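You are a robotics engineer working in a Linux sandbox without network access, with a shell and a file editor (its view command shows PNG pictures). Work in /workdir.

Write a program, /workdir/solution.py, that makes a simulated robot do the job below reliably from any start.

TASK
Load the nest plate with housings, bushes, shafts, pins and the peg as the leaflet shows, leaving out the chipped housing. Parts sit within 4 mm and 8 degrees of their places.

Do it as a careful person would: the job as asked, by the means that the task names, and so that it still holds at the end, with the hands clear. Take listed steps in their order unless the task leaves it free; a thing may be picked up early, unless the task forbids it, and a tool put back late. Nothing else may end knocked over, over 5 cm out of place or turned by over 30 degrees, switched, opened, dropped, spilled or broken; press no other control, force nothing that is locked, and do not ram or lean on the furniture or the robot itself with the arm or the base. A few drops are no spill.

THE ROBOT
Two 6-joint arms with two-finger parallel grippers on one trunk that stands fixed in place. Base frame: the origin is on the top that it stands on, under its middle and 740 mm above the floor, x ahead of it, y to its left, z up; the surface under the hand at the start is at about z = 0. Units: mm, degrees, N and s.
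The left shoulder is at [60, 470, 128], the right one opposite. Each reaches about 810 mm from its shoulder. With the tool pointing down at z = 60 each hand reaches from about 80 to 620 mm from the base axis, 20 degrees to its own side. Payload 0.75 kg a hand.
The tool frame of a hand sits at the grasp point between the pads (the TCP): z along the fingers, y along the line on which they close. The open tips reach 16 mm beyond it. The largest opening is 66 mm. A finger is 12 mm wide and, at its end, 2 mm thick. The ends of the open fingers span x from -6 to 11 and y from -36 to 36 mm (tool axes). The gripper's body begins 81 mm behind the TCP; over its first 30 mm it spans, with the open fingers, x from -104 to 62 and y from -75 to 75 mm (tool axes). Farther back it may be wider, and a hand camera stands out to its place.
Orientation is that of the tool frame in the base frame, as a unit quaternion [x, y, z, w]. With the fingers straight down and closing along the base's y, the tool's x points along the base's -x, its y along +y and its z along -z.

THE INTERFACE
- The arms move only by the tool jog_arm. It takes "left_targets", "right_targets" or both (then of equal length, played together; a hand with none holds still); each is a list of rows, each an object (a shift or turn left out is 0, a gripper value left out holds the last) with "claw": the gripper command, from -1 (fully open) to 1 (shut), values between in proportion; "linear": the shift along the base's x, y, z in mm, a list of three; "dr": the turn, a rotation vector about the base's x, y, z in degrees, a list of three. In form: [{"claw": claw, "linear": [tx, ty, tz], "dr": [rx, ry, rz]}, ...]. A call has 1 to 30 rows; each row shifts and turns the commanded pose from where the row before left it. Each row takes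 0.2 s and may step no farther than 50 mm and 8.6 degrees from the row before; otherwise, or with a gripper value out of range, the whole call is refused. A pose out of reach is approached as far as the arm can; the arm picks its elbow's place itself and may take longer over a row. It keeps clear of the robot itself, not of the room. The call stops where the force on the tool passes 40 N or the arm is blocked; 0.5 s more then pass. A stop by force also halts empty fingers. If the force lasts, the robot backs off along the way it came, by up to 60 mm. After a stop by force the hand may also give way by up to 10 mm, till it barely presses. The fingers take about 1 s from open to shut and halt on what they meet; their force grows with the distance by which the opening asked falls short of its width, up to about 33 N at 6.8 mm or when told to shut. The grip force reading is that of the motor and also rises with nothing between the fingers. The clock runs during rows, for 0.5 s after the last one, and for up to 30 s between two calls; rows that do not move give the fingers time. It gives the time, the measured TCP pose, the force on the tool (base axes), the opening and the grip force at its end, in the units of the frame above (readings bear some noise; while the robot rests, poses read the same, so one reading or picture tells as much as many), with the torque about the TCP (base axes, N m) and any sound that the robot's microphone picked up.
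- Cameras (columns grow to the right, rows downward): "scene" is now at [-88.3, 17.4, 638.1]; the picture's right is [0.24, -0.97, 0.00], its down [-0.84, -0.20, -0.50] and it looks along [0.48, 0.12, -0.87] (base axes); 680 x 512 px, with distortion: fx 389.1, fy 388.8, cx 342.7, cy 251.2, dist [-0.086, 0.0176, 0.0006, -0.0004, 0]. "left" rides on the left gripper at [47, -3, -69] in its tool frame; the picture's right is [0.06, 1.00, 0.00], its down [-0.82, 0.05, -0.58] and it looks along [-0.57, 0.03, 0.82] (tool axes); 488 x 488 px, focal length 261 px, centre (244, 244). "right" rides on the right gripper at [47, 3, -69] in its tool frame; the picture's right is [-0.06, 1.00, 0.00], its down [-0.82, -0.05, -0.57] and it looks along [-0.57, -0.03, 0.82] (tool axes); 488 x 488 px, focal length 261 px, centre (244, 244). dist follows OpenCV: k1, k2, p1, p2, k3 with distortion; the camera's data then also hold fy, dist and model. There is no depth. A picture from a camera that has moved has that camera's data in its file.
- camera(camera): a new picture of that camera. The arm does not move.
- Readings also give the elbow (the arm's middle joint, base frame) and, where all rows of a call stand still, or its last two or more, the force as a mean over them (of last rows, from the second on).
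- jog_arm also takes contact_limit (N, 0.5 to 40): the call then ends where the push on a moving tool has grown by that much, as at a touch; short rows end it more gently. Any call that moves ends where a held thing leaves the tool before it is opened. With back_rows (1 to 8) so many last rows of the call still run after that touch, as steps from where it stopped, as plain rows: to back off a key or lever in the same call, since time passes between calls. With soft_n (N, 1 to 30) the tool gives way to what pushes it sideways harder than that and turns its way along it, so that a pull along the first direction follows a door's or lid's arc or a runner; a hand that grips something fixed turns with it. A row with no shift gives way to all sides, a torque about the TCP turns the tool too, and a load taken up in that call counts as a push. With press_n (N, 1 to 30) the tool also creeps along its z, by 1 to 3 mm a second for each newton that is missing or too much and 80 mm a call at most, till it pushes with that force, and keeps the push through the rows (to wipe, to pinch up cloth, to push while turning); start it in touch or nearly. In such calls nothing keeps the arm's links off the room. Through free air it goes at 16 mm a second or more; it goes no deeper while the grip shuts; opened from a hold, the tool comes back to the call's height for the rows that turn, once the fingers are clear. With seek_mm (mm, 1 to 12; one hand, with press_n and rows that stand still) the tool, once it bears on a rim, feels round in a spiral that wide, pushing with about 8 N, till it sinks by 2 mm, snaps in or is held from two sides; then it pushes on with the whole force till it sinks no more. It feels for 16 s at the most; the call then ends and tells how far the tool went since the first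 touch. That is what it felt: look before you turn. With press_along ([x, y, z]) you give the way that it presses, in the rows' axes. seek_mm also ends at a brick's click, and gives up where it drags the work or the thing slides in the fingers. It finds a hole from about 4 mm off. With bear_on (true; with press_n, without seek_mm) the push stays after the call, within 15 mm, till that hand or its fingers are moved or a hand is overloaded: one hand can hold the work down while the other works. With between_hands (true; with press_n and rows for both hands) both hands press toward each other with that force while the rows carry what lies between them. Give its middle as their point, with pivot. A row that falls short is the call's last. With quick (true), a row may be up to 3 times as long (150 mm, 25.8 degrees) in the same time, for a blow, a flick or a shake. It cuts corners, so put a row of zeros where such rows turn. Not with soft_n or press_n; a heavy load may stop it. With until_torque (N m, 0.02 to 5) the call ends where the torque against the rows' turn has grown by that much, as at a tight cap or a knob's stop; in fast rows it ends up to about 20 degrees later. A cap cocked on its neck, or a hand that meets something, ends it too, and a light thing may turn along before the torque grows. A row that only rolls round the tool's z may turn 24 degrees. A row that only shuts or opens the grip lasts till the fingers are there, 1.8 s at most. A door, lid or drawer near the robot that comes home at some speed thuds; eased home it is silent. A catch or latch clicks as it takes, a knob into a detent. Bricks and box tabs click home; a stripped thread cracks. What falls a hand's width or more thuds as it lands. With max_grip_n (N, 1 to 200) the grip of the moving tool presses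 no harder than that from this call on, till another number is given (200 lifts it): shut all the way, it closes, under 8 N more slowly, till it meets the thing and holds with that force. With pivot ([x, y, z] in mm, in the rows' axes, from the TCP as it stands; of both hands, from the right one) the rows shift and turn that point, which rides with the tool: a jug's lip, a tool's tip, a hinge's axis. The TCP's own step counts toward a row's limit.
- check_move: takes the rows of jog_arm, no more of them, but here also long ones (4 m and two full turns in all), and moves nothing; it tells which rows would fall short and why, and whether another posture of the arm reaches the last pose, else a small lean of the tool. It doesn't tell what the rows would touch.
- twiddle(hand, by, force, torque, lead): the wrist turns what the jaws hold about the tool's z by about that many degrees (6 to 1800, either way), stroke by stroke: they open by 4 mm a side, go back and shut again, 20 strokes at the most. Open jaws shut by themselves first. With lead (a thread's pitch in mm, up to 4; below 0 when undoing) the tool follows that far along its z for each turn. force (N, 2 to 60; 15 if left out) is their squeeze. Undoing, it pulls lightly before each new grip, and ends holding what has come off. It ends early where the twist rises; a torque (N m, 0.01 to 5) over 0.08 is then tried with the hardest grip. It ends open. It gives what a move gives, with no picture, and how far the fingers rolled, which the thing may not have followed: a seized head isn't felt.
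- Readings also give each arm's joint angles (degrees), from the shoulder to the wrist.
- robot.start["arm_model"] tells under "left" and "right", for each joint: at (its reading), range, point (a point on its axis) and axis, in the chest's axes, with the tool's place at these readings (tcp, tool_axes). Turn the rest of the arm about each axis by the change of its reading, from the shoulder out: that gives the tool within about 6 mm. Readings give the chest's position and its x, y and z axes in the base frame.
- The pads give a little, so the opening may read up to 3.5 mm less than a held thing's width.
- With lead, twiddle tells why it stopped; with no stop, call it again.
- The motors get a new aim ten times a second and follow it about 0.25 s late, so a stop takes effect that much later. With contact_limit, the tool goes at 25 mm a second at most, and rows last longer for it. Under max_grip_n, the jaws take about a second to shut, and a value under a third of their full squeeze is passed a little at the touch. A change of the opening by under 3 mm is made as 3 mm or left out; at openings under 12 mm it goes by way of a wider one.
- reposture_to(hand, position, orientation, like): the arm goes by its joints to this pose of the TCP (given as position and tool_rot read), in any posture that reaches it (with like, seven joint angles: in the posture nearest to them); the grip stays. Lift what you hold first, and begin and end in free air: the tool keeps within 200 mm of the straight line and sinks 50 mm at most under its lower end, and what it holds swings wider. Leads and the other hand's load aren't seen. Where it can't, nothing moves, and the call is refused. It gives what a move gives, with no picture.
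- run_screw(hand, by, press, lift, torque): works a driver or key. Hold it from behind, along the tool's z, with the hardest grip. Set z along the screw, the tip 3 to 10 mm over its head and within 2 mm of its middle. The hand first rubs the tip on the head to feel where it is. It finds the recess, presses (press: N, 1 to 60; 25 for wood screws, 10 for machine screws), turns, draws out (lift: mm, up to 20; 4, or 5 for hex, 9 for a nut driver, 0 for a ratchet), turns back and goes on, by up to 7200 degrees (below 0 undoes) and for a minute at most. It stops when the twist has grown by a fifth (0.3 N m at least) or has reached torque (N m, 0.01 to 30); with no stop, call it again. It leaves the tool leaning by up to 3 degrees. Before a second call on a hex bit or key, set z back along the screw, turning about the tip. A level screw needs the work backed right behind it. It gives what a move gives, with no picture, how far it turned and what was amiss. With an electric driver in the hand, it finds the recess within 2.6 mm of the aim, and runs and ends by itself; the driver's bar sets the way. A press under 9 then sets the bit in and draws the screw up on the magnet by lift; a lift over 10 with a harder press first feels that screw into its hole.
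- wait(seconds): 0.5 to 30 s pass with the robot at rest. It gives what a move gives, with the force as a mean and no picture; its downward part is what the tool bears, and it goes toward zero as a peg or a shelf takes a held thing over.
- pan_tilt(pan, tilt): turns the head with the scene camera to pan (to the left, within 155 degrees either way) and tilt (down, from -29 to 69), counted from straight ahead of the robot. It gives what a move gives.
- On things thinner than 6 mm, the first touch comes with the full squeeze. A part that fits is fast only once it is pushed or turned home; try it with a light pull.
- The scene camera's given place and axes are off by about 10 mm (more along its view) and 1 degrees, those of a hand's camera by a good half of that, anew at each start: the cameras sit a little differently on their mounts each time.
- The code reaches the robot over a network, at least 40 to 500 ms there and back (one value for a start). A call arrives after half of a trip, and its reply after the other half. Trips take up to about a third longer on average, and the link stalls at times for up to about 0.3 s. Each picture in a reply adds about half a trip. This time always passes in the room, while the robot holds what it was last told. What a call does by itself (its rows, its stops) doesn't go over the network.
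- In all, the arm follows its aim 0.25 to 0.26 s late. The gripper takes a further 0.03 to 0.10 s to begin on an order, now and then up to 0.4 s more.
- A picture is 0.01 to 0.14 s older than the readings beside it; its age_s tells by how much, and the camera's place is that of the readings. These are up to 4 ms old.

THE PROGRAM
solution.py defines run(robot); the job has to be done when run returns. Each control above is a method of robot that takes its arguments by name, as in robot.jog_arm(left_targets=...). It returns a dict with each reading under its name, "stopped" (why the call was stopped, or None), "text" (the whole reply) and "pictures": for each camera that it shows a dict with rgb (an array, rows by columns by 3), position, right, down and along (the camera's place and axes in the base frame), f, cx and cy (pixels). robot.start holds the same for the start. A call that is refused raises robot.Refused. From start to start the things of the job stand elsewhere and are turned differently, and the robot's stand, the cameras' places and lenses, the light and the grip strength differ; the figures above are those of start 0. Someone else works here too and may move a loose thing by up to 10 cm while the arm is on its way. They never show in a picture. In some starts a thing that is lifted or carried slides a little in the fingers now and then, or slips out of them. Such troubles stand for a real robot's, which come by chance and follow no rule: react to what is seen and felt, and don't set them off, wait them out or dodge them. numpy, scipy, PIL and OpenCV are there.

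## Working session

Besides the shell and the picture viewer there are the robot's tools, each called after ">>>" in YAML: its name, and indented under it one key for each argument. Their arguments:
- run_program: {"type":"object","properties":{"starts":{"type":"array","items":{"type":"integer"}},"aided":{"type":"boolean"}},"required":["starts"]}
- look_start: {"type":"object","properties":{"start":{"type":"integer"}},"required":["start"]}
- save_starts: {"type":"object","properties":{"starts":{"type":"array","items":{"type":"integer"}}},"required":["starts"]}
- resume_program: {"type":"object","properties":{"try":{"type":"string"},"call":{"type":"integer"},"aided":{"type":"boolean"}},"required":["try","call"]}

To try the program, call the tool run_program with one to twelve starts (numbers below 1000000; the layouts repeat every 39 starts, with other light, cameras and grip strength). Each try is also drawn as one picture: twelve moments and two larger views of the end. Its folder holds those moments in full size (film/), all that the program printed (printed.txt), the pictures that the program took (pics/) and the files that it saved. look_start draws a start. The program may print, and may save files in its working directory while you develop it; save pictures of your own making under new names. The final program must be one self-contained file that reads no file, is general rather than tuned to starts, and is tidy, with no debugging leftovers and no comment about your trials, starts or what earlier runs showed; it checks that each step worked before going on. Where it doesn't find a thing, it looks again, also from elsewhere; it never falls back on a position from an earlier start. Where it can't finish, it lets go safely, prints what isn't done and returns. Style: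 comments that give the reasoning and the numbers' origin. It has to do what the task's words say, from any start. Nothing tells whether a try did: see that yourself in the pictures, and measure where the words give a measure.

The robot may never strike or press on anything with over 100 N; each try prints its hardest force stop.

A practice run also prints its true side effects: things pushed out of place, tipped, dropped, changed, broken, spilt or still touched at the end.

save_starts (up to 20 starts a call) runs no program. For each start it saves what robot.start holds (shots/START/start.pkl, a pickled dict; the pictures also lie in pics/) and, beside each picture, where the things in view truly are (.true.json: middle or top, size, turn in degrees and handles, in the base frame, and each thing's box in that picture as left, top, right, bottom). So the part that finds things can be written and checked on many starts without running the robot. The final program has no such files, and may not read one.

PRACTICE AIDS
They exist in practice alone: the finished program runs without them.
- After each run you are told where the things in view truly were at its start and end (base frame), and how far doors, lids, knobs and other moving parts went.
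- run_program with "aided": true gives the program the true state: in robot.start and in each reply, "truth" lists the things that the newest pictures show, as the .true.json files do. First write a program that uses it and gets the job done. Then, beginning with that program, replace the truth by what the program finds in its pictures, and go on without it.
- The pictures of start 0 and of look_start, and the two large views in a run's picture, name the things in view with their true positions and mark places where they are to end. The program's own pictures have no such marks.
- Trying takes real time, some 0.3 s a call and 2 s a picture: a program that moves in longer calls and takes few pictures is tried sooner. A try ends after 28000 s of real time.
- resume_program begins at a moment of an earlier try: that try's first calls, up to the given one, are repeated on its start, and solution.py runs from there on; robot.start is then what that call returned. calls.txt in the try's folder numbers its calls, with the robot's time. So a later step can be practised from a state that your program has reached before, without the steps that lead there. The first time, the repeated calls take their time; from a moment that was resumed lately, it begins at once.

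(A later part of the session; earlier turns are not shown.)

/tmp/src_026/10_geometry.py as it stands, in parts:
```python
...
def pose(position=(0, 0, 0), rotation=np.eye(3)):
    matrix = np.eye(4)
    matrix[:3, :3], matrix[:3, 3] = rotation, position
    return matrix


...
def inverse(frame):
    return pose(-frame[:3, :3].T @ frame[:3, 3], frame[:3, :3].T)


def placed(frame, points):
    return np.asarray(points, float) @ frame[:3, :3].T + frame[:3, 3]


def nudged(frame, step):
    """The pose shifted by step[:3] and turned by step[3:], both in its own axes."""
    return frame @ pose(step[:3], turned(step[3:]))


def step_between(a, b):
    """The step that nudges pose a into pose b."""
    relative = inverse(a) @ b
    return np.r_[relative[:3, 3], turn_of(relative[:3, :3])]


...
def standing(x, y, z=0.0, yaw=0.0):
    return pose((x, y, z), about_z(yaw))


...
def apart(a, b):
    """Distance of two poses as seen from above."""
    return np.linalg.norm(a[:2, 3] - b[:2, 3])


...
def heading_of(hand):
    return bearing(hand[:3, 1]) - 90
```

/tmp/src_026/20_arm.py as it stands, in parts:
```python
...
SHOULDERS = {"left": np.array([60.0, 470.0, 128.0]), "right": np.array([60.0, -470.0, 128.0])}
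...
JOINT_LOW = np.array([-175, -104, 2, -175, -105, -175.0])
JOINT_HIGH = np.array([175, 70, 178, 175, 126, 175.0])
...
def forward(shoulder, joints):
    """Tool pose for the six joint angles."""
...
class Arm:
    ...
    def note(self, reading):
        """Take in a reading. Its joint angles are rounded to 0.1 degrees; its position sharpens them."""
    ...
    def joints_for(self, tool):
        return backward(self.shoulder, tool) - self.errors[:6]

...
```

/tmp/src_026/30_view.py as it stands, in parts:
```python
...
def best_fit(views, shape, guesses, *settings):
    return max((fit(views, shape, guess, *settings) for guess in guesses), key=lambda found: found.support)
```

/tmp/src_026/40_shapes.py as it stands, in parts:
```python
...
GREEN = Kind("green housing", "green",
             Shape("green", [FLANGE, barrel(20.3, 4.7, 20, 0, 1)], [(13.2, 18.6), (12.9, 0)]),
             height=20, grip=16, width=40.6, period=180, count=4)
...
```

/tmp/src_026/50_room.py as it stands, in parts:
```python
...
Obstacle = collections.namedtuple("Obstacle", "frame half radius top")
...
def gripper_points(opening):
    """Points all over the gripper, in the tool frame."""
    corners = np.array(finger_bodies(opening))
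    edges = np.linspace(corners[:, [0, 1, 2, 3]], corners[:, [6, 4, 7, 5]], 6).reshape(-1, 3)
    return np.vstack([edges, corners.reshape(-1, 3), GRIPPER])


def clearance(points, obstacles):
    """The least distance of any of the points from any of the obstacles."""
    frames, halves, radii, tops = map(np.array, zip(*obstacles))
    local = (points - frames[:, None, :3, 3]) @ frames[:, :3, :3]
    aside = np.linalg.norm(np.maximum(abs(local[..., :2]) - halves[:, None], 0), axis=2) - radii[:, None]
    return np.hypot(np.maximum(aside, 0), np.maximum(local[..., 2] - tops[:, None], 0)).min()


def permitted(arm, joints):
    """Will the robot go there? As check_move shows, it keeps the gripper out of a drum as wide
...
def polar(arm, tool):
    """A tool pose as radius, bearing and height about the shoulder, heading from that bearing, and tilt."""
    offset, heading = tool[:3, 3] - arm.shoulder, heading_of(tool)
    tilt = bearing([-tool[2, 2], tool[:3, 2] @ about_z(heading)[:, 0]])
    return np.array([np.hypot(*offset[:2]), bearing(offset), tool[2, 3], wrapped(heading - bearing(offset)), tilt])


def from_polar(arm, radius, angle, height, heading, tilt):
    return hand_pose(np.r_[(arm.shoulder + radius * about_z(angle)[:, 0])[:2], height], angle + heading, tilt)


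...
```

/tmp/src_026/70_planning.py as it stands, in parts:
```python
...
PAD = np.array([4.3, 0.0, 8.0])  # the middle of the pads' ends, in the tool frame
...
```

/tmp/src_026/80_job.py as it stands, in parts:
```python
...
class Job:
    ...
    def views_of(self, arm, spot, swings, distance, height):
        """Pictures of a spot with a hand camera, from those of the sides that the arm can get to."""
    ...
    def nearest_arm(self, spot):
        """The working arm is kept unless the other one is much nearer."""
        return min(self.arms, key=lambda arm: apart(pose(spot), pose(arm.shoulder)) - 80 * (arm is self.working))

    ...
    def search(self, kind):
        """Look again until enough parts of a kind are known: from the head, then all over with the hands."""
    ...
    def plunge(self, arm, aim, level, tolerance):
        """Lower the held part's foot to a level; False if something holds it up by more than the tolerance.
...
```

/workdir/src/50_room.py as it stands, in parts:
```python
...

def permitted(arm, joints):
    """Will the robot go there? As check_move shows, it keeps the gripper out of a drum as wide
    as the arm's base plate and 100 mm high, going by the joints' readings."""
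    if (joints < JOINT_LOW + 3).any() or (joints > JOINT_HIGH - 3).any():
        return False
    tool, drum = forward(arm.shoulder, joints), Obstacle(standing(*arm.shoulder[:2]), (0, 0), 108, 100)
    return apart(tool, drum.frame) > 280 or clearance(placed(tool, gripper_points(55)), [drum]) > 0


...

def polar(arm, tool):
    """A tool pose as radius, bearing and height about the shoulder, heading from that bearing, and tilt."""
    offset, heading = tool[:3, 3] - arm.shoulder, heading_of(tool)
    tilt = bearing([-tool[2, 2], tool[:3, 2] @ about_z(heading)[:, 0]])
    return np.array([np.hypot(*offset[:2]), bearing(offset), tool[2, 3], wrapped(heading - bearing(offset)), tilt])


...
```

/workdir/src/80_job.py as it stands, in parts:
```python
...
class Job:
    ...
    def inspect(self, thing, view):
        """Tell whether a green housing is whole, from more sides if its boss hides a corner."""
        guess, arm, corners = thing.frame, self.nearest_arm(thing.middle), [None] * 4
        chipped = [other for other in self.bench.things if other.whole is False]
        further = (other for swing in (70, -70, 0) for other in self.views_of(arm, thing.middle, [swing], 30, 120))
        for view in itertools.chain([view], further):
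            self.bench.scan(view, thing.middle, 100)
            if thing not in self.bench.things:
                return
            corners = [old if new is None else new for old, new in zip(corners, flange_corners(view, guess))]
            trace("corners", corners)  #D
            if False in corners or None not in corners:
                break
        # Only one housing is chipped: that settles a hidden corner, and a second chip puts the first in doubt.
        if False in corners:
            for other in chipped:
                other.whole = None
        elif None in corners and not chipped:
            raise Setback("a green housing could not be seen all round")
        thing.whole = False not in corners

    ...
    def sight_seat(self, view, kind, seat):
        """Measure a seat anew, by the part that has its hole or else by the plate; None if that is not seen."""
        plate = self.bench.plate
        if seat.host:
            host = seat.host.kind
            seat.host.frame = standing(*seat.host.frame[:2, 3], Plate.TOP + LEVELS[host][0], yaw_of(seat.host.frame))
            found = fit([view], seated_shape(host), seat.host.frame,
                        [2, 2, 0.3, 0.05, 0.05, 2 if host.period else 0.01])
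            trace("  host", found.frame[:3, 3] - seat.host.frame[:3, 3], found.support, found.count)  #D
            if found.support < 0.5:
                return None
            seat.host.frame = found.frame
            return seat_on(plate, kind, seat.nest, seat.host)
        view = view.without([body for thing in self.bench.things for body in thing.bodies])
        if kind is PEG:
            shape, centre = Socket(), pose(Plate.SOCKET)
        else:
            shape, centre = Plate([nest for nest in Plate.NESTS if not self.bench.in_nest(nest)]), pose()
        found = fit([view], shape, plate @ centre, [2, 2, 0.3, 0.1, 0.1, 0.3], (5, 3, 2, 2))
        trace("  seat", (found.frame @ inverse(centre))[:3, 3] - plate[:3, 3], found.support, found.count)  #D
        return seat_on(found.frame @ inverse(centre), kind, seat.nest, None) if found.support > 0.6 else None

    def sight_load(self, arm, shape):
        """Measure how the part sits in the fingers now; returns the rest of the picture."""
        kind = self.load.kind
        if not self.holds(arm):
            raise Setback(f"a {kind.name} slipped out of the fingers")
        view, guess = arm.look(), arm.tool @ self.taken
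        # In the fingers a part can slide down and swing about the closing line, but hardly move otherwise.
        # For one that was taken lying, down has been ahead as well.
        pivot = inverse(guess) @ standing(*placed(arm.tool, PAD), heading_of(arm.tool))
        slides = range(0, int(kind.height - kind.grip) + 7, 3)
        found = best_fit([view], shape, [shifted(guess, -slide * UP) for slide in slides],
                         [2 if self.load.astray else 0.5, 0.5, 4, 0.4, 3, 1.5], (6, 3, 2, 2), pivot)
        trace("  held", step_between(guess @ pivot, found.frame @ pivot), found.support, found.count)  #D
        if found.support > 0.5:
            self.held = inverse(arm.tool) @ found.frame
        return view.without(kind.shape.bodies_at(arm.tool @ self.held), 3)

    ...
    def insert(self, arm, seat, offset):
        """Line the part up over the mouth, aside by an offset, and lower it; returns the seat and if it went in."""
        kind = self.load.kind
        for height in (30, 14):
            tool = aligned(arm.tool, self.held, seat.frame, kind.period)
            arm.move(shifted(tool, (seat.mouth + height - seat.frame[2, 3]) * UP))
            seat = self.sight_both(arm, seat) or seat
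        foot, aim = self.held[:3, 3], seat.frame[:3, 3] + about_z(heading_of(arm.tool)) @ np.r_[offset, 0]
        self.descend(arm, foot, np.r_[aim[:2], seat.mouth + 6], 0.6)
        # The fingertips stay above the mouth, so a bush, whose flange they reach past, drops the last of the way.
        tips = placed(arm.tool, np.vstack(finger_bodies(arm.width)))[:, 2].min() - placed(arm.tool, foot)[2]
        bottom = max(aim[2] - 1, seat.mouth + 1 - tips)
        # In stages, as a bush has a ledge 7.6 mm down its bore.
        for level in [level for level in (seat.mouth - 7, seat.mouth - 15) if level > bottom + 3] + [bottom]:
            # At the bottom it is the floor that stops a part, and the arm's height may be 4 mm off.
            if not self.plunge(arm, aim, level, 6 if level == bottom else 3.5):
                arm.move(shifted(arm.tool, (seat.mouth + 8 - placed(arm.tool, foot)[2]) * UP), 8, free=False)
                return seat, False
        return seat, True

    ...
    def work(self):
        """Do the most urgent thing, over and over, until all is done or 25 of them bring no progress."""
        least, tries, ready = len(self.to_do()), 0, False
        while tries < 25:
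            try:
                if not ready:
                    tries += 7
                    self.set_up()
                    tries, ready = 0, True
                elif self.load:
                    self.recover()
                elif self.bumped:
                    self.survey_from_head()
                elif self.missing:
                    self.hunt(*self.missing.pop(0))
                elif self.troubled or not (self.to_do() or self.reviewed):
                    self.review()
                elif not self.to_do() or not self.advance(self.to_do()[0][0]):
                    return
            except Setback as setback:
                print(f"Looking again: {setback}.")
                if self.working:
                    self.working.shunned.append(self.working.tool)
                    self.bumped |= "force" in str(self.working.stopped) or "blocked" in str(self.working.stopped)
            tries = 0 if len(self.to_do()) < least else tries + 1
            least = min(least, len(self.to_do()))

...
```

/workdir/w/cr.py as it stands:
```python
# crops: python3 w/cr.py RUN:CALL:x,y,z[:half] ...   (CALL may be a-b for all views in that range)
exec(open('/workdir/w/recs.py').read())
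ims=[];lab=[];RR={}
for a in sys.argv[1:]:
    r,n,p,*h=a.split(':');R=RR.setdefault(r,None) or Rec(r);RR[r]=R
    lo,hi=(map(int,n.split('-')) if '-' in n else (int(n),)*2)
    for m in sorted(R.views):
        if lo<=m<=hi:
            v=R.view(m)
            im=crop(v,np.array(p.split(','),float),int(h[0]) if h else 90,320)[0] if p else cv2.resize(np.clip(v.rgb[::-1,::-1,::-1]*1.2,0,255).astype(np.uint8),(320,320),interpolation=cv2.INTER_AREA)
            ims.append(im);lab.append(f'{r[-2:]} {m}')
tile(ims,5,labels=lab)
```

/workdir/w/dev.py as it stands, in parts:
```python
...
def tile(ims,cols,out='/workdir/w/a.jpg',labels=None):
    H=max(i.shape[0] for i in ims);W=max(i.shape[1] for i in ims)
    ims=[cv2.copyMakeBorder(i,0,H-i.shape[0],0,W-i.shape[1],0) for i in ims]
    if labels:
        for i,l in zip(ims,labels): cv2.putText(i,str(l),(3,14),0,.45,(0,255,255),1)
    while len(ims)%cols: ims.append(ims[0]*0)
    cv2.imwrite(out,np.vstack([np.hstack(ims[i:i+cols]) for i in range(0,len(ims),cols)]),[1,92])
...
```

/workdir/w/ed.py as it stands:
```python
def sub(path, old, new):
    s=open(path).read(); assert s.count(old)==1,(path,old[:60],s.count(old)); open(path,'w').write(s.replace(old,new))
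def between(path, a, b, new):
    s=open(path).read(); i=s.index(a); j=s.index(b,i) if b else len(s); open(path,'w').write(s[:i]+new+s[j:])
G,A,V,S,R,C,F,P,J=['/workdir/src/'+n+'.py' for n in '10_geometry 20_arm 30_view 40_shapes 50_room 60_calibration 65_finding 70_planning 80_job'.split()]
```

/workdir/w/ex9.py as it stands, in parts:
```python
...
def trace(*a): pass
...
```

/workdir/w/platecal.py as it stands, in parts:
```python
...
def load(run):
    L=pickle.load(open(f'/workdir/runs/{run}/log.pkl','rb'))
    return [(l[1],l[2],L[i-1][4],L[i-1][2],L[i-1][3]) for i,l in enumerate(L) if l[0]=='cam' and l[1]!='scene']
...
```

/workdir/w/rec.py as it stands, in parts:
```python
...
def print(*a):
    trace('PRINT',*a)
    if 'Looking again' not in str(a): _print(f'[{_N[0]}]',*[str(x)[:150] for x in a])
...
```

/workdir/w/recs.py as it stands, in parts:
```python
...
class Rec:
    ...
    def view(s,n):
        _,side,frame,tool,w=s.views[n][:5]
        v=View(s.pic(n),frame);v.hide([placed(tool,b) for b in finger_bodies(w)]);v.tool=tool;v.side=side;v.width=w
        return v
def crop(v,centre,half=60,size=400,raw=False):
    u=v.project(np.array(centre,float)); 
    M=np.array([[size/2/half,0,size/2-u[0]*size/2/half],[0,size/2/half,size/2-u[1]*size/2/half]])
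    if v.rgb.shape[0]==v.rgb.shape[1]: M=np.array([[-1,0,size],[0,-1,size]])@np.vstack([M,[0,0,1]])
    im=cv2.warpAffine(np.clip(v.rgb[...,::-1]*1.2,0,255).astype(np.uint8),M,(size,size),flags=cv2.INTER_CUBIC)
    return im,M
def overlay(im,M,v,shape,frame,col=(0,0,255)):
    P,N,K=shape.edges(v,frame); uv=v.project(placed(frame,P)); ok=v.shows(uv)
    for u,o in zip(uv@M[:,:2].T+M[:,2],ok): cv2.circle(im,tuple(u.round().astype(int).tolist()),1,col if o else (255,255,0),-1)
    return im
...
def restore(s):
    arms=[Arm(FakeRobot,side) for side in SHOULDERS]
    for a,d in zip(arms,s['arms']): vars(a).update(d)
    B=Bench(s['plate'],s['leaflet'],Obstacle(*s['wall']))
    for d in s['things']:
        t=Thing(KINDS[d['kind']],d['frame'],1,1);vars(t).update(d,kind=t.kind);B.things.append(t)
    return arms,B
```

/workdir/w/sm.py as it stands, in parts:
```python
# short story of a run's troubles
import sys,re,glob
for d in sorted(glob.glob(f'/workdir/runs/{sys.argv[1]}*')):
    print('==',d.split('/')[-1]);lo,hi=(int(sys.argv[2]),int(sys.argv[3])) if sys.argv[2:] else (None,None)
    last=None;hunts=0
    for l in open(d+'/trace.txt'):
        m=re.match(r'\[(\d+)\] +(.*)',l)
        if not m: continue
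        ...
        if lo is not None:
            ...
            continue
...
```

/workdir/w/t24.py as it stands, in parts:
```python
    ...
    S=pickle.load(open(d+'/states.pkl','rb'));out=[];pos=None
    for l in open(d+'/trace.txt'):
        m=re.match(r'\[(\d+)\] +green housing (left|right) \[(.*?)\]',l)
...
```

View /workdir/runs/026_start214/film.png

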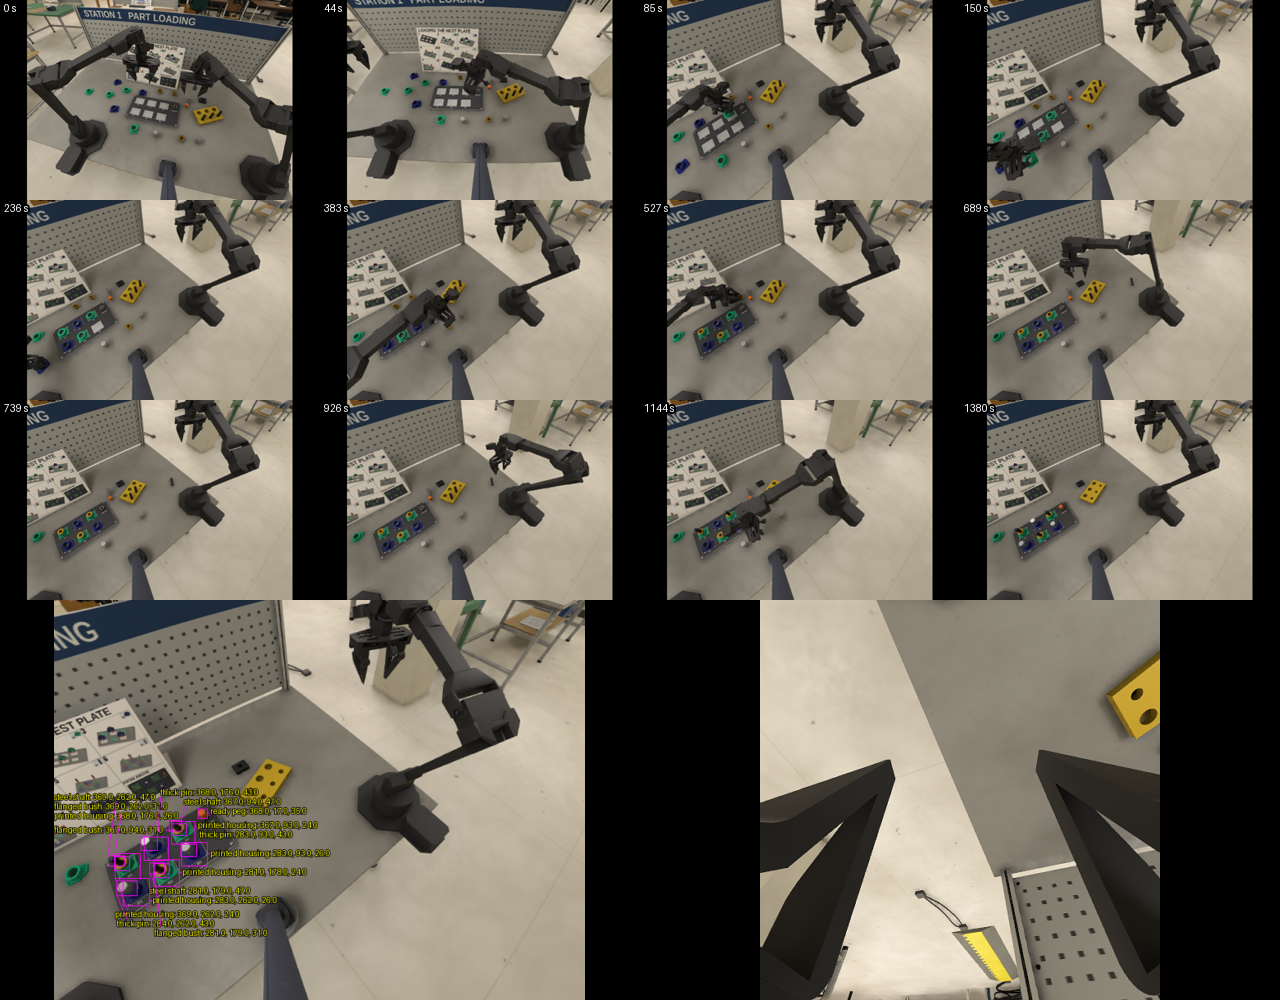

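```bash
cd /workdir && python3 w/sm.py 026_start209 150 290 | grep -E 'plan|blue housing (l|r)|grasp|descend' | cut -c1-130; cat > /tmp/l.py <<'E'
exec(open('/workdir/w/recs.py').read())
R=Rec('026_start209');S=pickle.load(open(R.dir+'/states.pkl','rb'));arms,B=restore(S[min(S)]);a=arms[0]
print(a.errors[:6])
for n in (158,160,161,182,185,204,207,225,229,252,255):
    r=R.log[n-1][2];a.note(r)
    tool=forward(a.shoulder,a.joints);drum=Obstacle(standing(*a.shoulder[:2]),(0,0),108,100)
    pts=placed(tool,gripper_points(55));d=[clearance(p[None],[drum]) for p in pts];i=np.argmin(d)
    print(n,a.joints.round(0),polar(a,tool).round(0),round(min(d),1),gripper_points(55)[i].round(0),pts[i].round(0),a.width)
print([l for l in R.log[157][2]['text'].split('\n') if 'reach' in l])
E
python3 /tmp/l.py; cat w/ex9.py
```

```text
154 blue housing left [200.5 395.3] -> B3
156 plan 8.20 [159.5 -28.3 26.6 -115.1 15.] [528.8 -65. 40.8 5. 15.]
163 descend 3 [-0.7 1.6 -21.5]
164 grasp miss [7.6 -1.6 26.3]
179 blue housing left [202.2 394.7] -> B3
181 plan 8.66 [159.4 -27.3 26.6 124.3 15.] [527.6 -64.8 40.8 64.8 15.]
184 descend 1 [0.4 -1.1 -33.4]
185 grasp miss [11.5 -0.6 37.2]
201 blue housing left [201.6 394.9] -> B3
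203 plan 10.28 [159.1 -28.4 26.6 -114.8 15.] [528.8 -65. 40.8 5. 15.]
206 descend 1 [0.9 -0.8 -27.2]
207 grasp miss [7.6 0.7 29.9]
222 blue housing left [201.9 394.7] -> B3
224 plan 10.65 [159.5 -27.3 26.6 124.2 15.] [527.6 -64.8 40.8 64.8 15.]
230 descend 3 [-0.7 1.3 -26.5]
231 grasp miss [6.6 1. 30.9]
247 blue housing left [202.1 394.9] -> B3
250 plan 12.18 [159.8 -28.3 26.6 -114.9 15.] [528.8 -65. 40.8 5. 15.]
254 descend 1 [-0.3 0.7 -24.3]
255 grasp miss [7.1 -1.2 27.5]
270 blue housing left [202. 394.6] -> B3
273 plan 12.49 [158.8 -28. 26.6 -145.1 15.] [528.6 -65.1 40.8 -24.9 15.]
276 descend 1 [0.2 -0.1 -0.2]
277 grasp miss [-0.3 -0.2 -0.4]
290 descend 3 [-0.5 -0.4 3.]
[-0.75  0.36 -0.47  2.05  0.46 -3.15]
158 [-13. -24. 147. -15.  66. 139.] [ 163.  -30.   70. -115.   16.] 12.2 [-11. -46. -29.] [172. 426.  98.] 51.0
160 [-13. -21. 148. -15.  63. 140.] [ 163.  -30.   56. -115.   16.] 8.6 [-14. -50. -40.] [169. 429.  96.] 51.0
161 [-13. -21. 149. -15.  62. 140.] [ 162.  -30.   55. -115.   16.] 8.2 [-14. -50. -40.] [169. 429.  95.] 51.0
182 [ -39.  -24.  145.    8.   70. -138.] [156. -29.  77. 124.  13.] 13.0 [ -9.  42. -18.] [155. 395.  98.] 51.0
185 [ -39.  -22.  147.    9.   67. -140.] [155. -29.  64. 125.  14.] 9.8 [-11.  46. -29.] [151. 395.  96.] 51.0
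204 [-13. -24. 146. -14.  68. 138.] [ 160.  -30.   73. -115.   16.] 10.5 [-11. -46. -29.] [170. 427. 103.] 51.0
207 [-13. -22. 148. -15.  64. 140.] [ 160.  -29.   58. -115.   16.] 7.0 [-14. -50. -40.] [168. 431.  98.] 51.0
225 [ -39.  -24.  146.    8.   68. -139.] [157. -30.  73. 125.  12.] 12.4 [-11.  46. -29.] [152. 393. 105.] 51.0
229 [ -39.  -21.  147.    9.   64. -140.] [157. -29.  57. 125.  13.] 9.3 [-14.  50. -40.] [149. 394. 101.] 51.0
252 [-13. -23. 147. -15.  65. 139.] [ 163.  -29.   68. -115.   16.] 11.9 [-14. -50. -40.] [170. 430. 108.] 51.0
255 [-13. -21. 148. -15.  63. 139.] [ 162.  -30.   55. -114.   16.] 8.0 [-14. -50. -40.] [169. 430.  96.] 51.0
["left hand out of reach, approached as far as the arm can: row 4 (row 4: the arm would meet the robot's body; short by 4.0 mm and 0.0 degrees)"]
import pickle,re
def trace(*a): pass
def run(robot):
    out=[]
    arms=[Arm(robot,s) for s in SHOULDERS]
    for a in arms: a.reset_to(a.joints_for(Job.parking(a)))
    arm=arms[1]
    def probe(poses):
        rows=[];last=forward(arm.shoulder,arm.command)
        for p in poses:
            rows.append({'linear':(p[:3,3]-last[:3,3]).tolist(),'dr':turn_of(p[:3,:3]@last[:3,:3].T).tolist()});last=p
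        try: return robot.check_move(right_targets=rows)['text']
        except robot.Refused as e: return 'REFUSED '+str(e)
    for ang in (45,):
      for z in (15,45):
        for tilt in (-40,-20,0,20,45):
            for h in range(-150,151,30):
                ps=[from_polar(arm,300,ang,150,h/2,tilt/2)]+[from_polar(arm,r,ang,z,h,tilt) for r in range(240,99,-5)]
                out.append(('base',ang,z,tilt,h,probe(ps)))
    for ang in (0,90):
        for h in (0,90):
            ps=[from_polar(arm,300,ang,150,h/2,0)]+[from_polar(arm,r,ang,15,h,0) for r in range(240,99,-5)]
            out.append(('base',ang,15,0,h,probe(ps)))
    for tilt in (-30,0,30):
        for h in range(-150,151,60):
            d=np.array([.6,-.8,0]);b=bearing(d*120-arm.shoulder)
            ps=[from_polar(arm,350,50,150,h/2,tilt/2)]+[hand_pose(d*r+20*UP,b+h,tilt) for r in range(195,54,-5)]
            out.append(('pole',b,20,tilt,h,probe(ps)))
    pickle.dump(out,open('cm.pkl','wb'))
    print(out[0]);print(out[27])
```

```bash
cd /workdir && ls runs/*/cm.pkl; cat > /tmp/l.py <<'E'
exec(open('/workdir/w/recs.py').read())
import re
R=Rec('026_start209');S=pickle.load(open(R.dir+'/states.pkl','rb'));arms,B=restore(S[min(S)]);a=arms[0]
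def room(arm,tool,op=55,r=108,top=100): return clearance(placed(tool,gripper_points(op)),[Obstacle(standing(*arm.shoulder[:2]),(0,0),r,top)])
for p in ([159.5,-28.3,26.6,-115.1,15],[159.4,-27.3,26.6,124.3,15],[158.8,-28,26.6,-145.1,15]):
    t=forward(a.shoulder,a.joints_for(from_polar(a,*p)));print(p,round(room(a,t),1),round(room(a,t,55,108,130),1))
arm=arms[1]
out=pickle.load(open(glob.glob('/workdir/runs/*/cm.pkl')[0],'rb'))
res=[]
for kind,ang,z,tilt,h,text in out:
    if kind!='base': continue
    m=re.search(r"row (\d+)[^;]*would meet the robot",text)
    if not m: continue
    k=int(m.group(1));r=240-5*(k-2)
    if k<3: continue
    t=from_polar(arm,r+5,ang,z,h,tilt)
    pts=placed(t,gripper_points(66));d=np.linalg.norm(pts[:,:2]-arm.shoulder[:2],axis=1)
    res.append((z,tilt,h,r+5,round(room(arm,t),1),round(room(arm,t,66),1)))
for z in (15,45):
  for tilt in (-40,-20,0,20,45): print(z,tilt,' '.join(f'{h}:{r}/{c:.0f}' for zz,tt,h,r,c,_ in res if zz==z and tt==tilt))
E
python3 /tmp/l.py
```

```text
runs/021_start87/cm.pkl
[159.5, -28.3, 26.6, -115.1, 15] 2.0 0.0
[159.4, -27.3, 26.6, 124.3, 15] 4.7 0.0
[158.8, -28, 26.6, -145.1, 15] 17.7 9.5
15 -40 -150:240/0 -120:215/4 -90:185/6 -60:155/2 -30:135/0 0:110/0 30:125/0 60:150/0 90:175/0 120:210/0 150:235/0
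15 -20 -150:230/0 -120:200/0 -90:185/2 -60:170/3 -30:145/7 0:120/0 30:130/0 60:165/0 90:180/0 120:200/0 150:220/0
15 0 -150:150/0 -120:180/0 -90:175/0 -60:180/0 -30:165/0 0:135/0 30:155/0 60:180/0 90:175/0 120:180/0 150:160/1 0:160/0 90:170/0 0:165/0 90:185/2
15 20 -150:130/4 -120:165/1 -90:175/0 -60:200/0 -30:180/0 0:205/6 30:190/0 60:200/0 90:185/2 120:170/4 150:140/13
15 45 -150:120/0 -120:150/11 -90:170/0 -60:210/0 -30:220/0 0:220/0 30:215/0 60:215/4 90:185/8 120:155/16 150:130/0
45 -40 -150:240/0 -120:195/0 -90:170/0 -60:155/2 -30:145/8 0:130/8 30:140/4 60:155/2 90:170/0 120:190/0 150:235/0
45 -20 -150:170/0 -120:190/9 -90:170/0 -60:165/0 -30:145/10 0:125/5 30:140/5 60:160/0 90:170/0 120:185/9 150:180/0
45 0 -150:145/6 -120:175/18 -90:170/0 -60:175/0 -30:155/2 0:130/0 30:145/0 60:170/0 90:175/2 120:175/18 150:155/16
45 20 -150:130/4 -120:160/12 -90:170/2 -60:185/0 -30:180/0 0:150/0 30:170/0 60:190/4 90:170/2 120:165/17 150:140/14
45 45 -150:135/4 -120:150/11 -90:170/6 -60:190/0 -30:200/0 0:220/0 30:205/0 60:200/0 90:175/10 120:155/16 150:145/14
```

```bash
cd /workdir && cat > /tmp/e.py <<'E'
exec(open('/workdir/w/ed.py').read())
between(R,'def permitted(','def polar(','''def base_room(arm, joints):
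    """As check_move shows, the robot keeps the gripper 0 to 18 mm clear of a drum as wide as the
    arm's base plate and 100 mm high, going by the joints' readings. This is the room left."""
    tool, drum = forward(arm.shoulder, joints), Obstacle(standing(*arm.shoulder[:2]), (0, 0), 108, 100)
    return np.inf if apart(tool, drum.frame) > 300 else clearance(placed(tool, gripper_points(55)), [drum])


def strain(arm, tool):
    """How awkward a pose is: 0 when easy, infinite near the joints' ends or with the arm almost straight."""
    joints = arm.joints_for(tool)
    inside = (joints > JOINT_LOW + [5, 5, 33, 5, 120, 12]) & (joints < JOINT_HIGH - [5, 5, 15, 5, 5, 12])
    room = base_room(arm, joints) if inside.all() else 0
    if room == 0:
        return np.inf
    return np.sum(np.square([max(0, 65 - joints[2]) / 15, joints[3] / 40, joints[5] / 100, max(0, 20 - room) / 5]))


def passable(arm, tool):
    """Near a straight elbow or wrist the joints would have to race to follow the rows."""
    joints = arm.joints_for(tool)
    inside = (joints > JOINT_LOW + [3, 3, 23, 45, 113, 3]) & (joints < JOINT_HIGH - [3, 3, 3, 45, 3, 3])
    return inside.all() and base_room(arm, joints) > 0


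''')
sub(J,'until all is done or 25 of them bring no progress','until all is done or 40 of them bring no progress')
sub(J,'while tries < 25:','while tries < 40:')
sub(J,'tries += 7\n','tries += 13  # setting up gets three tries\n')
E
python3 /tmp/e.py; python3 w/sm.py 026_start206 78 104 | cut -c1-130;  python3 w/cr.py 026_start206:84-93:631,194,10:70
```

```text
== 026_start206
78 descend 1 [0.3 0.3 1.8]
79 plunge [0. -0.2 0.9]
83 seat [-0.9 -0.1 -0.4] 0.95 101
83 seen green housing A1 [-0.3 0.2 -0. 0. -0. -0.3] 0.91 [1.]
83 green housing left [620.3 179.9] -> B2
85 corners [np.True_, None, np.True_, None]
87 corners [np.True_, None, np.True_, np.True_]
89 corners [np.True_, None, np.True_, np.True_]
91 corners [np.True_, None, np.True_, np.True_]
91 PRINT Looking again: a green housing could not be seen all round.
91 green housing left [439.2 92.] -> B2
93 corners [None, np.True_, None, np.False_]
93 PRINT Looking again: a chipped housing stays where it is.
93 green housing left [627.6 187.4] -> [170. 20.]
95 corners [np.True_, None, np.True_, None]
97 corners [np.True_, None, np.True_, np.True_]
99 corners [np.True_, None, np.True_, np.True_]
101 corners [np.True_, None, np.True_, np.True_]
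101 plan 5.92 [633.9 -26.5 26.6 -5.8 30.] [463. -76.3 26.6 1.3 30.]
104 close look [0.9 -1.6 0.] 0.00
104 PRINT Looking again: a green housing has gone from under the hand.
```

```bash
cd /workdir && python3 w/sm.py 026_start212 396 470 | cut -c1-110 | head -60; echo; python3 w/sm.py 026_start215 232 250 | cut -c1-110; echo;  python3 w/sm.py 026_start217 60 82 | cut -c1-110
```

```text
== 026_start212
399 held [0.6 0.1 -2.1 -0.1 -3.7 -0.] 0.95 101
399 host [0.8 -0.2 0.] 0.84 99
401 held [0.8 0. -2.2 -0.2 -3.4 0.1] 0.92 101
401 host [-0.3 0.4 -0.] 0.85 97
403 held [2.1 -0.1 -2.2 -0. -0.4 0.] 0.98 103
403 host [0. 1. -0.] 0.80 101
407 descend 3 [1.3 1.3 4.6]
408 plunge [0.7 1.5 7.5]
409 wiggled [0.7 -0.8 6.6]
412 held [0.1 0.3 -1.1 0.1 -1.1 0.] 0.65 105
412 host [0.1 -0.5 -0.] 0.93 96
414 held [0.2 0.3 -1. -0.1 -0.6 0.1] 0.59 108
414 host [-0.1 0.9 -0.] 0.89 95
416 descend 2 [-0.1 0.1 1.9]
417 plunge [0.6 1.5 7.8]
418 wiggled [-0.4 0.3 7.3]
421 held [0.1 0.3 -1. -0.1 -3.5 -0.] 0.78 102
421 host [-0.1 -1. -0.] 0.88 95
423 held [0.3 0.2 -0.9 -0.2 0.1 0.4] 0.65 106
423 host [0.1 0.8 -0.] 0.80 97
424 descend 1 [-0.1 -0.5 0.2]
425 plunge [1.1 3.6 7.9]
426 wiggled [-0.3 0.6 7.5]
429 held [0.3 0.3 -0.5 -0.2 -2.1 0.1] 0.66 104
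429 host [-0. 0.2 -0.] 0.91 97
431 held [0.4 0.4 -0.5 -0. -1.6 0.2] 0.59 104
431 host [-0. -0.1 -0.] 0.87 97
435 descend 3 [0.1 -0.2 4.2]
436 plunge [0.8 2.5 7.6]
437 wiggled [0.1 1.2 7.6]
440 held [0.1 0.3 -0.4 0. -1.9 0.] 0.68 104
440 host [0.3 -0.3 -0.] 0.94 93
442 held [0. 0.3 -0.3 -0.1 -0.3 0.2] 0.64 105
442 host [-0.3 0.6 -0.] 0.81 95
444 descend 2 [0.6 0.1 1.4]
445 plunge [0.6 3.2 8.1]
446 wiggled [-0.9 2.8 7.7]
449 held [-0. 0.1 -0.6 0.6 -3.4 0.] 0.82 99
449 host [0. -0.7 0.] 0.96 96
451 held [0.2 0. -0.7 0.5 -3.6 -0.1] 0.84 99
451 host [-0. 0.9 -0.] 0.88 99
455 descend 3 [0. 1.2 3.]
456 plunge [1.4 3.3 7.6]
457 wiggled [-0.3 2.2 7.3]
458 PRINT Looking again: a pin would not go into A2.
463 held [0.2 0.2 -0.2 0.1 -2.5 0.1] 0.67 103
469 set down [3.2 0.6 0.5] 0.36 0.72

== 026_start215
235 held [-0. 0.1 0.4 -0.8 0.6 -0.] 0.94 54
235 host [0. -0.5 -0.] 0.89 124
237 held [0. 0. 0.4 -0.9 0.5 0.] 1.00 55
237 host [-0.6 0.7 0.] 0.88 138
239 held [0. 0. 0.4 -0.8 0.5 0.1] 1.00 55
239 host [-0.4 -0.1 0.1] 0.90 125
243 descend 3 [-0.3 0.1 0.7]
244 plunge [2.2 -2.5 4.7]
245 wiggled [2.7 -1.4 3.7]
249 host [0.1 1.6 -0.] 0.92 49
249 seen bush A1 [0.9 -0.4 0. -0.2 0.2 -0.] 0.53 [1.]
249 PRINT Looking again: a bush does not seem to sit in A1.

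== 026_start217
61 close look [-0.1 0.6 0.] 0.96
62 descend 1 [0.5 1. 0.9]
63 grasp miss [-0.4 -0.2 -0.7]
64 width 39.10
69 held [-0.1 0.3 -6.3 0. -1. -0.7] 0.25 127
69 seat [0.8 0.7 0.4] 0.96 96
71 held [-0.1 0.2 -6.7 0.1 -2.1 -1.2] 0.29 127
71 seat [0.7 0.7 0.6] 0.89 79
73 held [-0.1 0.2 -5.9 0. 0. -0.7] 0.23 128
73 seat [0.5 0.8 0.7] 0.90 78
76 descend 3 [0.5 -0.3 2.8]
77 plunge [-0.4 0.4 2.6]
81 seat [0.4 1. 0.1] 1.00 118
81 seen green housing B2 [-0.5 0.4 0. -0. -0. 4.] 0.19 [1.]
81 PRINT Looking again: a green housing does not seem to sit in B2.
```

```bash
cd /workdir && cat > /tmp/l.py <<'E'
exec(open('/workdir/w/recs.py').read())
ims=[];lab=[]
def add(name,ns,p,half,held=None):
    R=Rec(name)
    for n in ns:
        v=R.view(n);c=np.array(p,float) if p is not None else placed(v.tool,[4,0,held])
        ims.append(crop(v,c,half,320)[0]);lab.append(f'{name[-3:]} {n}')
add('026_start206',(85,87,89,91),(631,194,10),60)
add('026_start217',(61,),None,110,30)
add('026_start217',(69,73,81),None,110,20)
add('026_start215',(239,249),(367,161,35),70)
add('026_start212',(399,403,412,423,451),None,120,25)
tile(ims,5,labels=lab)
E
python3 /tmp/l.py
```

```text
(no output)
```

View /workdir/w/a.jpg

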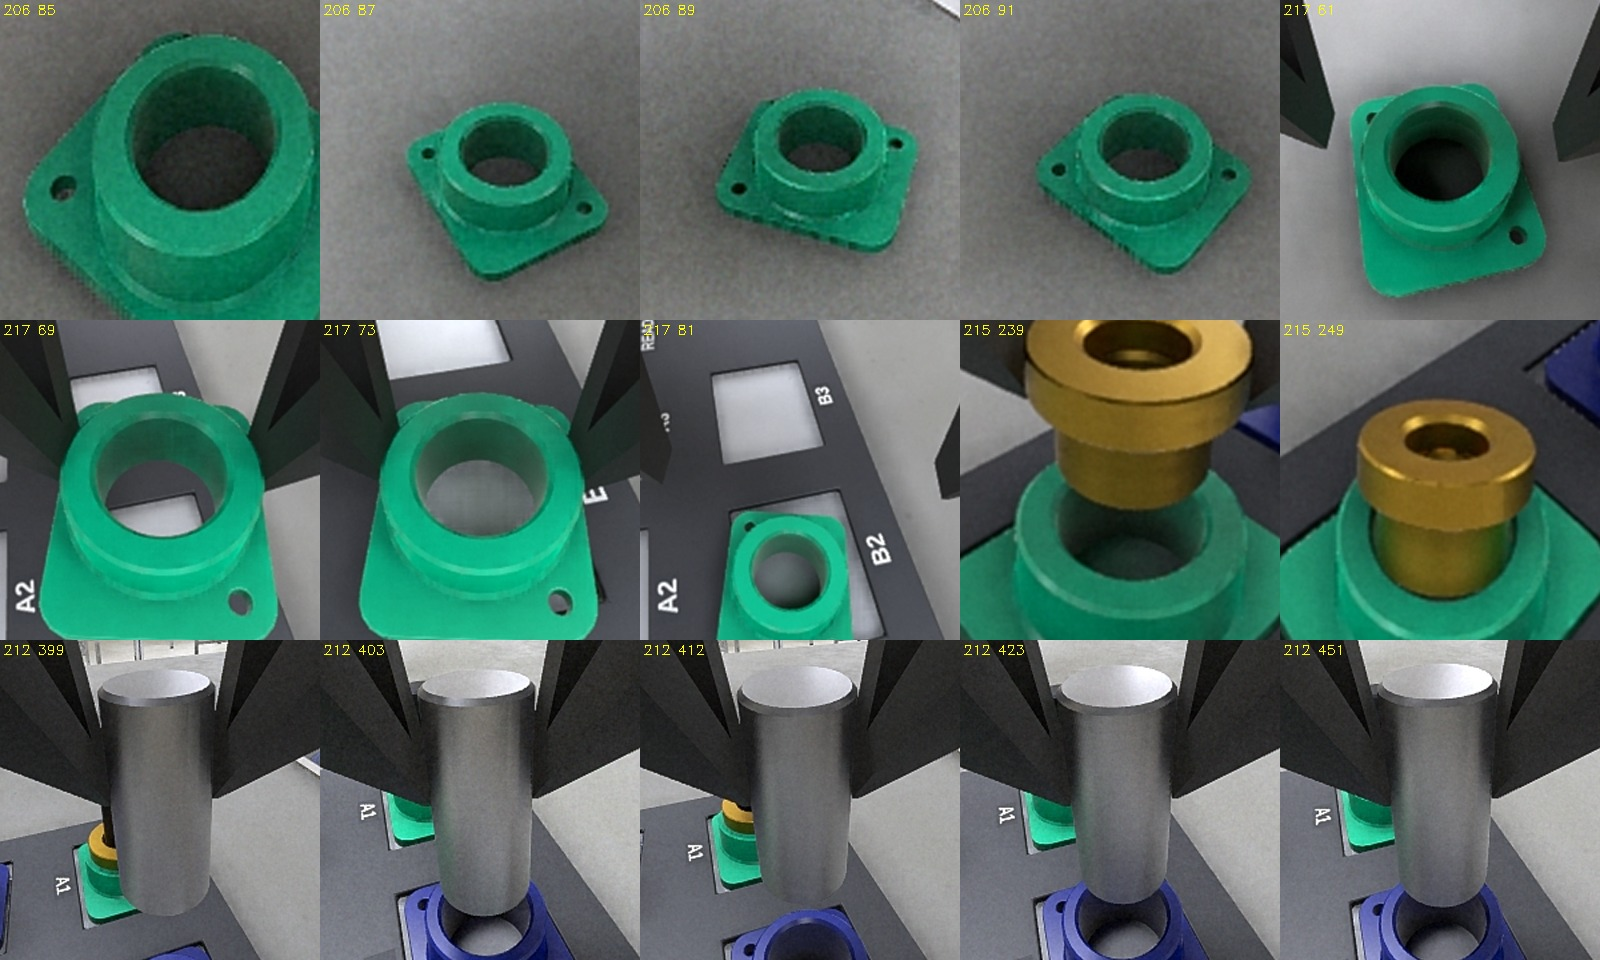

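```bash
cd /workdir && cat > /tmp/l.py <<'E'
exec(open('/workdir/w/recs.py').read())
import re
R=Rec('026_start217');S=pickle.load(open(R.dir+'/states.pkl','rb'));print(sorted(S)[:8])
taken=S[81]['hold'][0]
for n in (69,71,73):
    v=R.view(n);guess=v.tool@taken
    pivot = inverse(guess) @ standing(*placed(v.tool, PAD), heading_of(v.tool))
    gs=[nudged(guess@pivot,np.array([x,0,z,0,a,0.]))@inverse(pivot) for x in (-8,-4,0,4,8) for z in (0,-4,-8) for a in (-20,-10,0,10,20)]
    f=best_fit([v],GREEN.shape,gs,[4,.5,4,.4,8,1.5],(6,3,2,2),pivot)
    print(n,step_between(guess@pivot,f.frame@pivot).round(1),f.support,polar(type('A',(),dict(shoulder=SHOULDERS[v.side])),v.tool).round())
# all held fits with low support
for d in sorted(glob.glob('/workdir/runs/0[12][09]_*')+glob.glob('/workdir/runs/026*')):
    if not os.path.exists(d+'/trace.txt'): continue
    L=[(m.group(1),re.sub(' +',' ',m.group(2)),float(m.group(3))) for m in re.finditer(r'\[(\d+)\] +held (\[.*?\]) ([\d.]+)',open(d+'/trace.txt').read())]
    low=[f'{n}:{s}' for n,x,s in L if s<.5]
    if low and d.split('/')[-1]>'018': print(d.split('/')[-1],len(L),low)
E
sed -i 's/^import re$/import re,os/' /tmp/l.py; OMP_NUM_THREADS=1 python3 /tmp/l.py
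```

```text
[34, 55, 57, 81, 88, 94, 115, 139]
69 [-7.8  0.   3.4 -0.   1.1 -2. ] 0.4806201550387597 [479. -69. 115. -36.   0.]
71 [-7.8  0.   3.5 -0.   1.2 -1.2] 0.46923076923076923 [479. -69.  70. -36.   0.]
73 [-7.8  0.   3.1 -0.  -1.1 -1.6] 0.4609375 [478. -69.  53. -36.   0.]
019_start68 53 ['141:0.4', '143:0.33', '145:0.44']
019_start90 57 ['424:0.47']
020_start82 53 ['661:0.22']
026_start217 51 ['69:0.25', '71:0.29', '73:0.23']
```

```bash
cd /workdir && cat > /tmp/l.py <<'E'
exec(open('/workdir/w/recs.py').read())
R=Rec('026_start217');S=pickle.load(open(R.dir+'/states.pkl','rb'))
taken=S[81]['hold'][0];ims=[]
for n in (69,73):
    v=R.view(n);guess=v.tool@taken
    pivot = inverse(guess) @ standing(*placed(v.tool, PAD), heading_of(v.tool))
    gs=[nudged(guess@pivot,np.array([x,0,z,0,a,w]))@inverse(pivot) for x in (-8,-4,0,4) for z in (4,0,-4,-8) for a in (-20,0,20) for w in (-10,0,10)]
    f=best_fit([v],GREEN.shape,gs,[6,1,6,2,10,10],(8,6,3,2,2),pivot)
    print(n,step_between(guess@pivot,f.frame@pivot).round(1),f.support)
    for fr in (guess,f.frame):
        im,M=crop(v,placed(v.tool,[4,0,20]),120,400);ims.append(overlay(im,M,v,GREEN.shape,fr))
tile(ims,4)
for n in range(62,70): 
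    r=R.log[n-1][2];print(n,R.log[n-1][0],r.get('left_width'),r.get('left_finger_force'))
E
OMP_NUM_THREADS=1 python3 /tmp/l.py
```

```text
69 [ -7.5   0.1   3.1   0.2  -0.6 -13.9] 0.96875
73 [ -7.5   0.1   3.1   0.   -1.1 -13.7] 0.9285714285714286
62 jog_arm 54.7 0.1
63 jog_arm 54.7 0.1
64 jog_arm 39.1 29.3
65 jog_arm 39.1 29.5
66 jog_arm 39.1 29.5
67 jog_arm 39.1 29.1
68 jog_arm 39.1 29.7
69 camera None None
```

View /workdir/w/a.jpg

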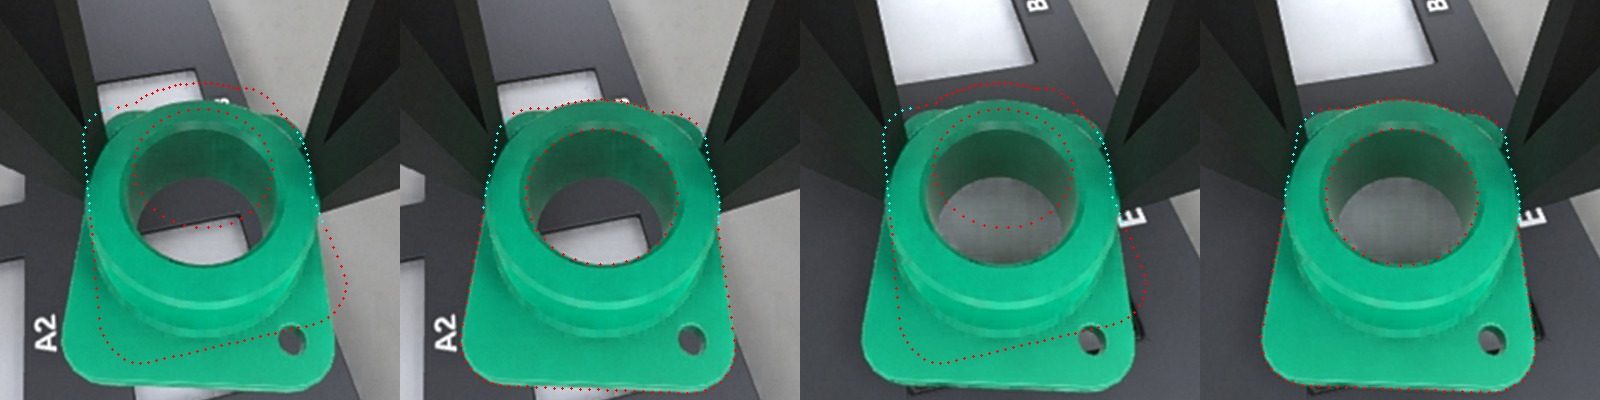

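```bash
cd /workdir && cat > /tmp/e.py <<'E'
exec(open('/workdir/w/ed.py').read())
sub(J,'''        # In the fingers a part can slide down and swing about the closing line, but hardly move otherwise.
''','''        # In the fingers a part mostly slides down and swings about the closing line, if it moves at all.
''')
sub(J,'''        trace("  held", step_between(guess @ pivot, found.frame @ pivot), found.support, found.count)  #D
''','''        if found.support < 0.5:
            # It may also roll along the pads. So loose a fit has to match much better to be believed.
            rolls = [guess @ pivot @ standing(ahead, 0, 0, yaw) @ inverse(pivot)
                     for ahead in (-8, -4, 0, 4, 8) for yaw in (-12, 0, 12)]
            rolled = best_fit([view], shape, rolls, [4, 0.5, 4, 0.4, 3, 10], (8, 6, 3, 2, 2), pivot)
            trace("  rolled", found.support, rolled.support)  #D
            found = rolled if rolled.support > 0.8 else found
        trace("  held", step_between(guess @ pivot, found.frame @ pivot), found.support, found.count)  #D
''')
sub(J,'''            # At the bottom it is the floor that stops a part, and the arm's height may be 4 mm off.
            if not self.plunge(arm, aim, level, 6 if level == bottom else 3.5):
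''','''            # Where it is the seat itself that stops a part, the arm's height may be 4 mm off besides.
            if not self.plunge(arm, aim, level, 6 if level < aim[2] else 3.5):
''')
sub(J,'''        guess, arm, corners = thing.frame, self.nearest_arm(thing.middle), [None] * 4
        chipped = [other for other in self.bench.things if other.whole is False]
        further = (other for swing in (70, -70, 0) for other in self.views_of(arm, thing.middle, [swing], 30, 120))
''','''        guess, corners = thing.frame, [None] * 4
        chipped = [other for other in self.bench.things if other.whole is False]
        arms = sorted(self.arms, key=lambda arm: apart(guess, pose(arm.shoulder)))[:1 if chipped else 2]
        further = (other for arm in arms for swing in (70, -70, 0)
                   for other in self.views_of(arm, thing.middle, [swing], 30, 120))
''')
E
python3 /tmp/e.py; cat > /tmp/l.py <<'E'
exec(open('/workdir/w/recs.py').read())
import re
R=Rec('026_start217');S=pickle.load(open(R.dir+'/states.pkl','rb'))
taken=S[81]['hold'][0]
for n in (69,71,73):
    v=R.view(n);guess=v.tool@taken
    pivot = inverse(guess) @ standing(*placed(v.tool, PAD), heading_of(v.tool))
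    rolls = [guess @ pivot @ standing(ahead, 0, 0, yaw) @ inverse(pivot) for ahead in (-8, -4, 0, 4, 8) for yaw in (-12, 0, 12)]
    f = best_fit([v], GREEN.shape, rolls, [4, 0.5, 4, 0.4, 3, 10], (8, 6, 3, 2, 2), pivot)
    print(n,step_between(guess@pivot,f.frame@pivot).round(1),f.support)
# how far short do bush plunges end?
z=[]
for d in glob.glob('/workdir/runs/019*')+glob.glob('/workdir/runs/02[06]*'):
    kind=None;last=None
    for l in open(d+'/trace.txt'):
        m=re.match(r'\[\d+\] (green housing|blue housing|bush|shaft|pin|peg) (left|right)',l)
        if m: kind=m.group(1)
        m=re.match(r'\[\d+\] +(plunge|wiggled) \[(.*?)\]',l)
        if m: last=(m.group(1),float(m.group(2).split()[2]))
        m=re.match(r'\[\d+\] +seen (.*?) (A\d|B\d|READY) .*\] ([\d.]+) \[',l)
        if m and last and kind=='bush': z.append((last[1],last[0][0],float(m.group(3))));last=None
print(len(z),sorted(z)[-14:])
E
OMP_NUM_THREADS=1 python3 /tmp/l.py;  python3 w/sm.py 026_start209 536 548 | cut -c1-130; python3 w/sm.py 026_start208 376 384 | cut -c1-130; python3 w/sm.py 026_start214 173 182 | cut -c1-130
```

```text
69 [ -7.5   0.1   3.1   0.1  -0.7 -13.9] 0.9609375
71 [ -7.5   0.    3.    0.   -1.1 -14. ] 0.9224806201550387
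73 [ -7.5   0.1   3.   -0.1  -1.2 -13.9] 0.921875
113 [(1.7, 'p', 0.81), (1.7, 'p', 0.96), (1.9, 'p', 0.75), (2.0, 'p', 0.99), (2.2, 'p', 0.92), (2.2, 'w', 0.74), (2.3, 'p', 0.36), (2.4, 'p', 0.98), (2.7, 'p', 0.92), (2.7, 'w', 0.0), (2.8, 'p', 0.96), (3.0, 'p', 0.0), (3.1, 'p', 0.91), (3.7, 'w', 0.53)]
== 026_start209
538 plan 7.24 [280. 57.9 44.6 2.1 30.] [629.3 60.7 58.8 14.4 30.]
540 close look [-0.6 -0.7 0.1] 0.13
540 PRINT Looking again: a pin has gone from under the hand.
547 hunt pin [208.9 -232.5 0.] 3
547 found [203.3 -246.9 28.5] lean 0.00 0.85 cpu 10.00
== 026_start208
377 host [-0. -0.1 0.] 0.85 84
377 seen pin B3 [-0. 0. 0.2 -0.2 0.4 0.] 0.84 [1.]
377 pin left [234.7 -170.2] -> B1
380 PRINT Looking again: no room for the fingers.
380 pin right [228.7 -187.] -> [150. -20.]
383 plan 0.01 [331.4 59.5 42. 0.5 0.] [463.1 78.8 42. 11.2 0.]
== 026_start214
173 review 3
173 seen green housing A1 [0.3 -0.6 0.2 0.1 -0.1 0.5] 0.84 [0.5 1. 1.]
173 seen blue housing A2 [0.3 0.1 -0. -0. 0.1 0.1] 0.84 [1. 1. 1.]
173 seen green housing A3 [1.2 0.6 0.4 0.1 -0. -0.1] 0.94 [1. 1. 0.5]
173 seen blue housing B1 [-0.2 -0.4 -0.1 0.1 0. -0.4] 0.86 [1. 0.7 0.3]
173 seen green housing B2 [0.7 0.3 -0.2 -0. 0.1 -0.5] 0.79 [0.9 1. 1.]
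173 blue housing left [289.5 50.2] -> B3
175 plan 8.57 [482.2 -61.1 39.3 30.9 0.] [443.6 -59.4 39.2 -30. 0.]
177 close look [1. -0.6 0.1] 0.88
178 descend 1 [1.2 0.8 0.3]
179 grasp miss [-0.5 0.7 -0.9]
180 width 46.80
181 PRINT Looking again: the fingers missed a blue housing.
```

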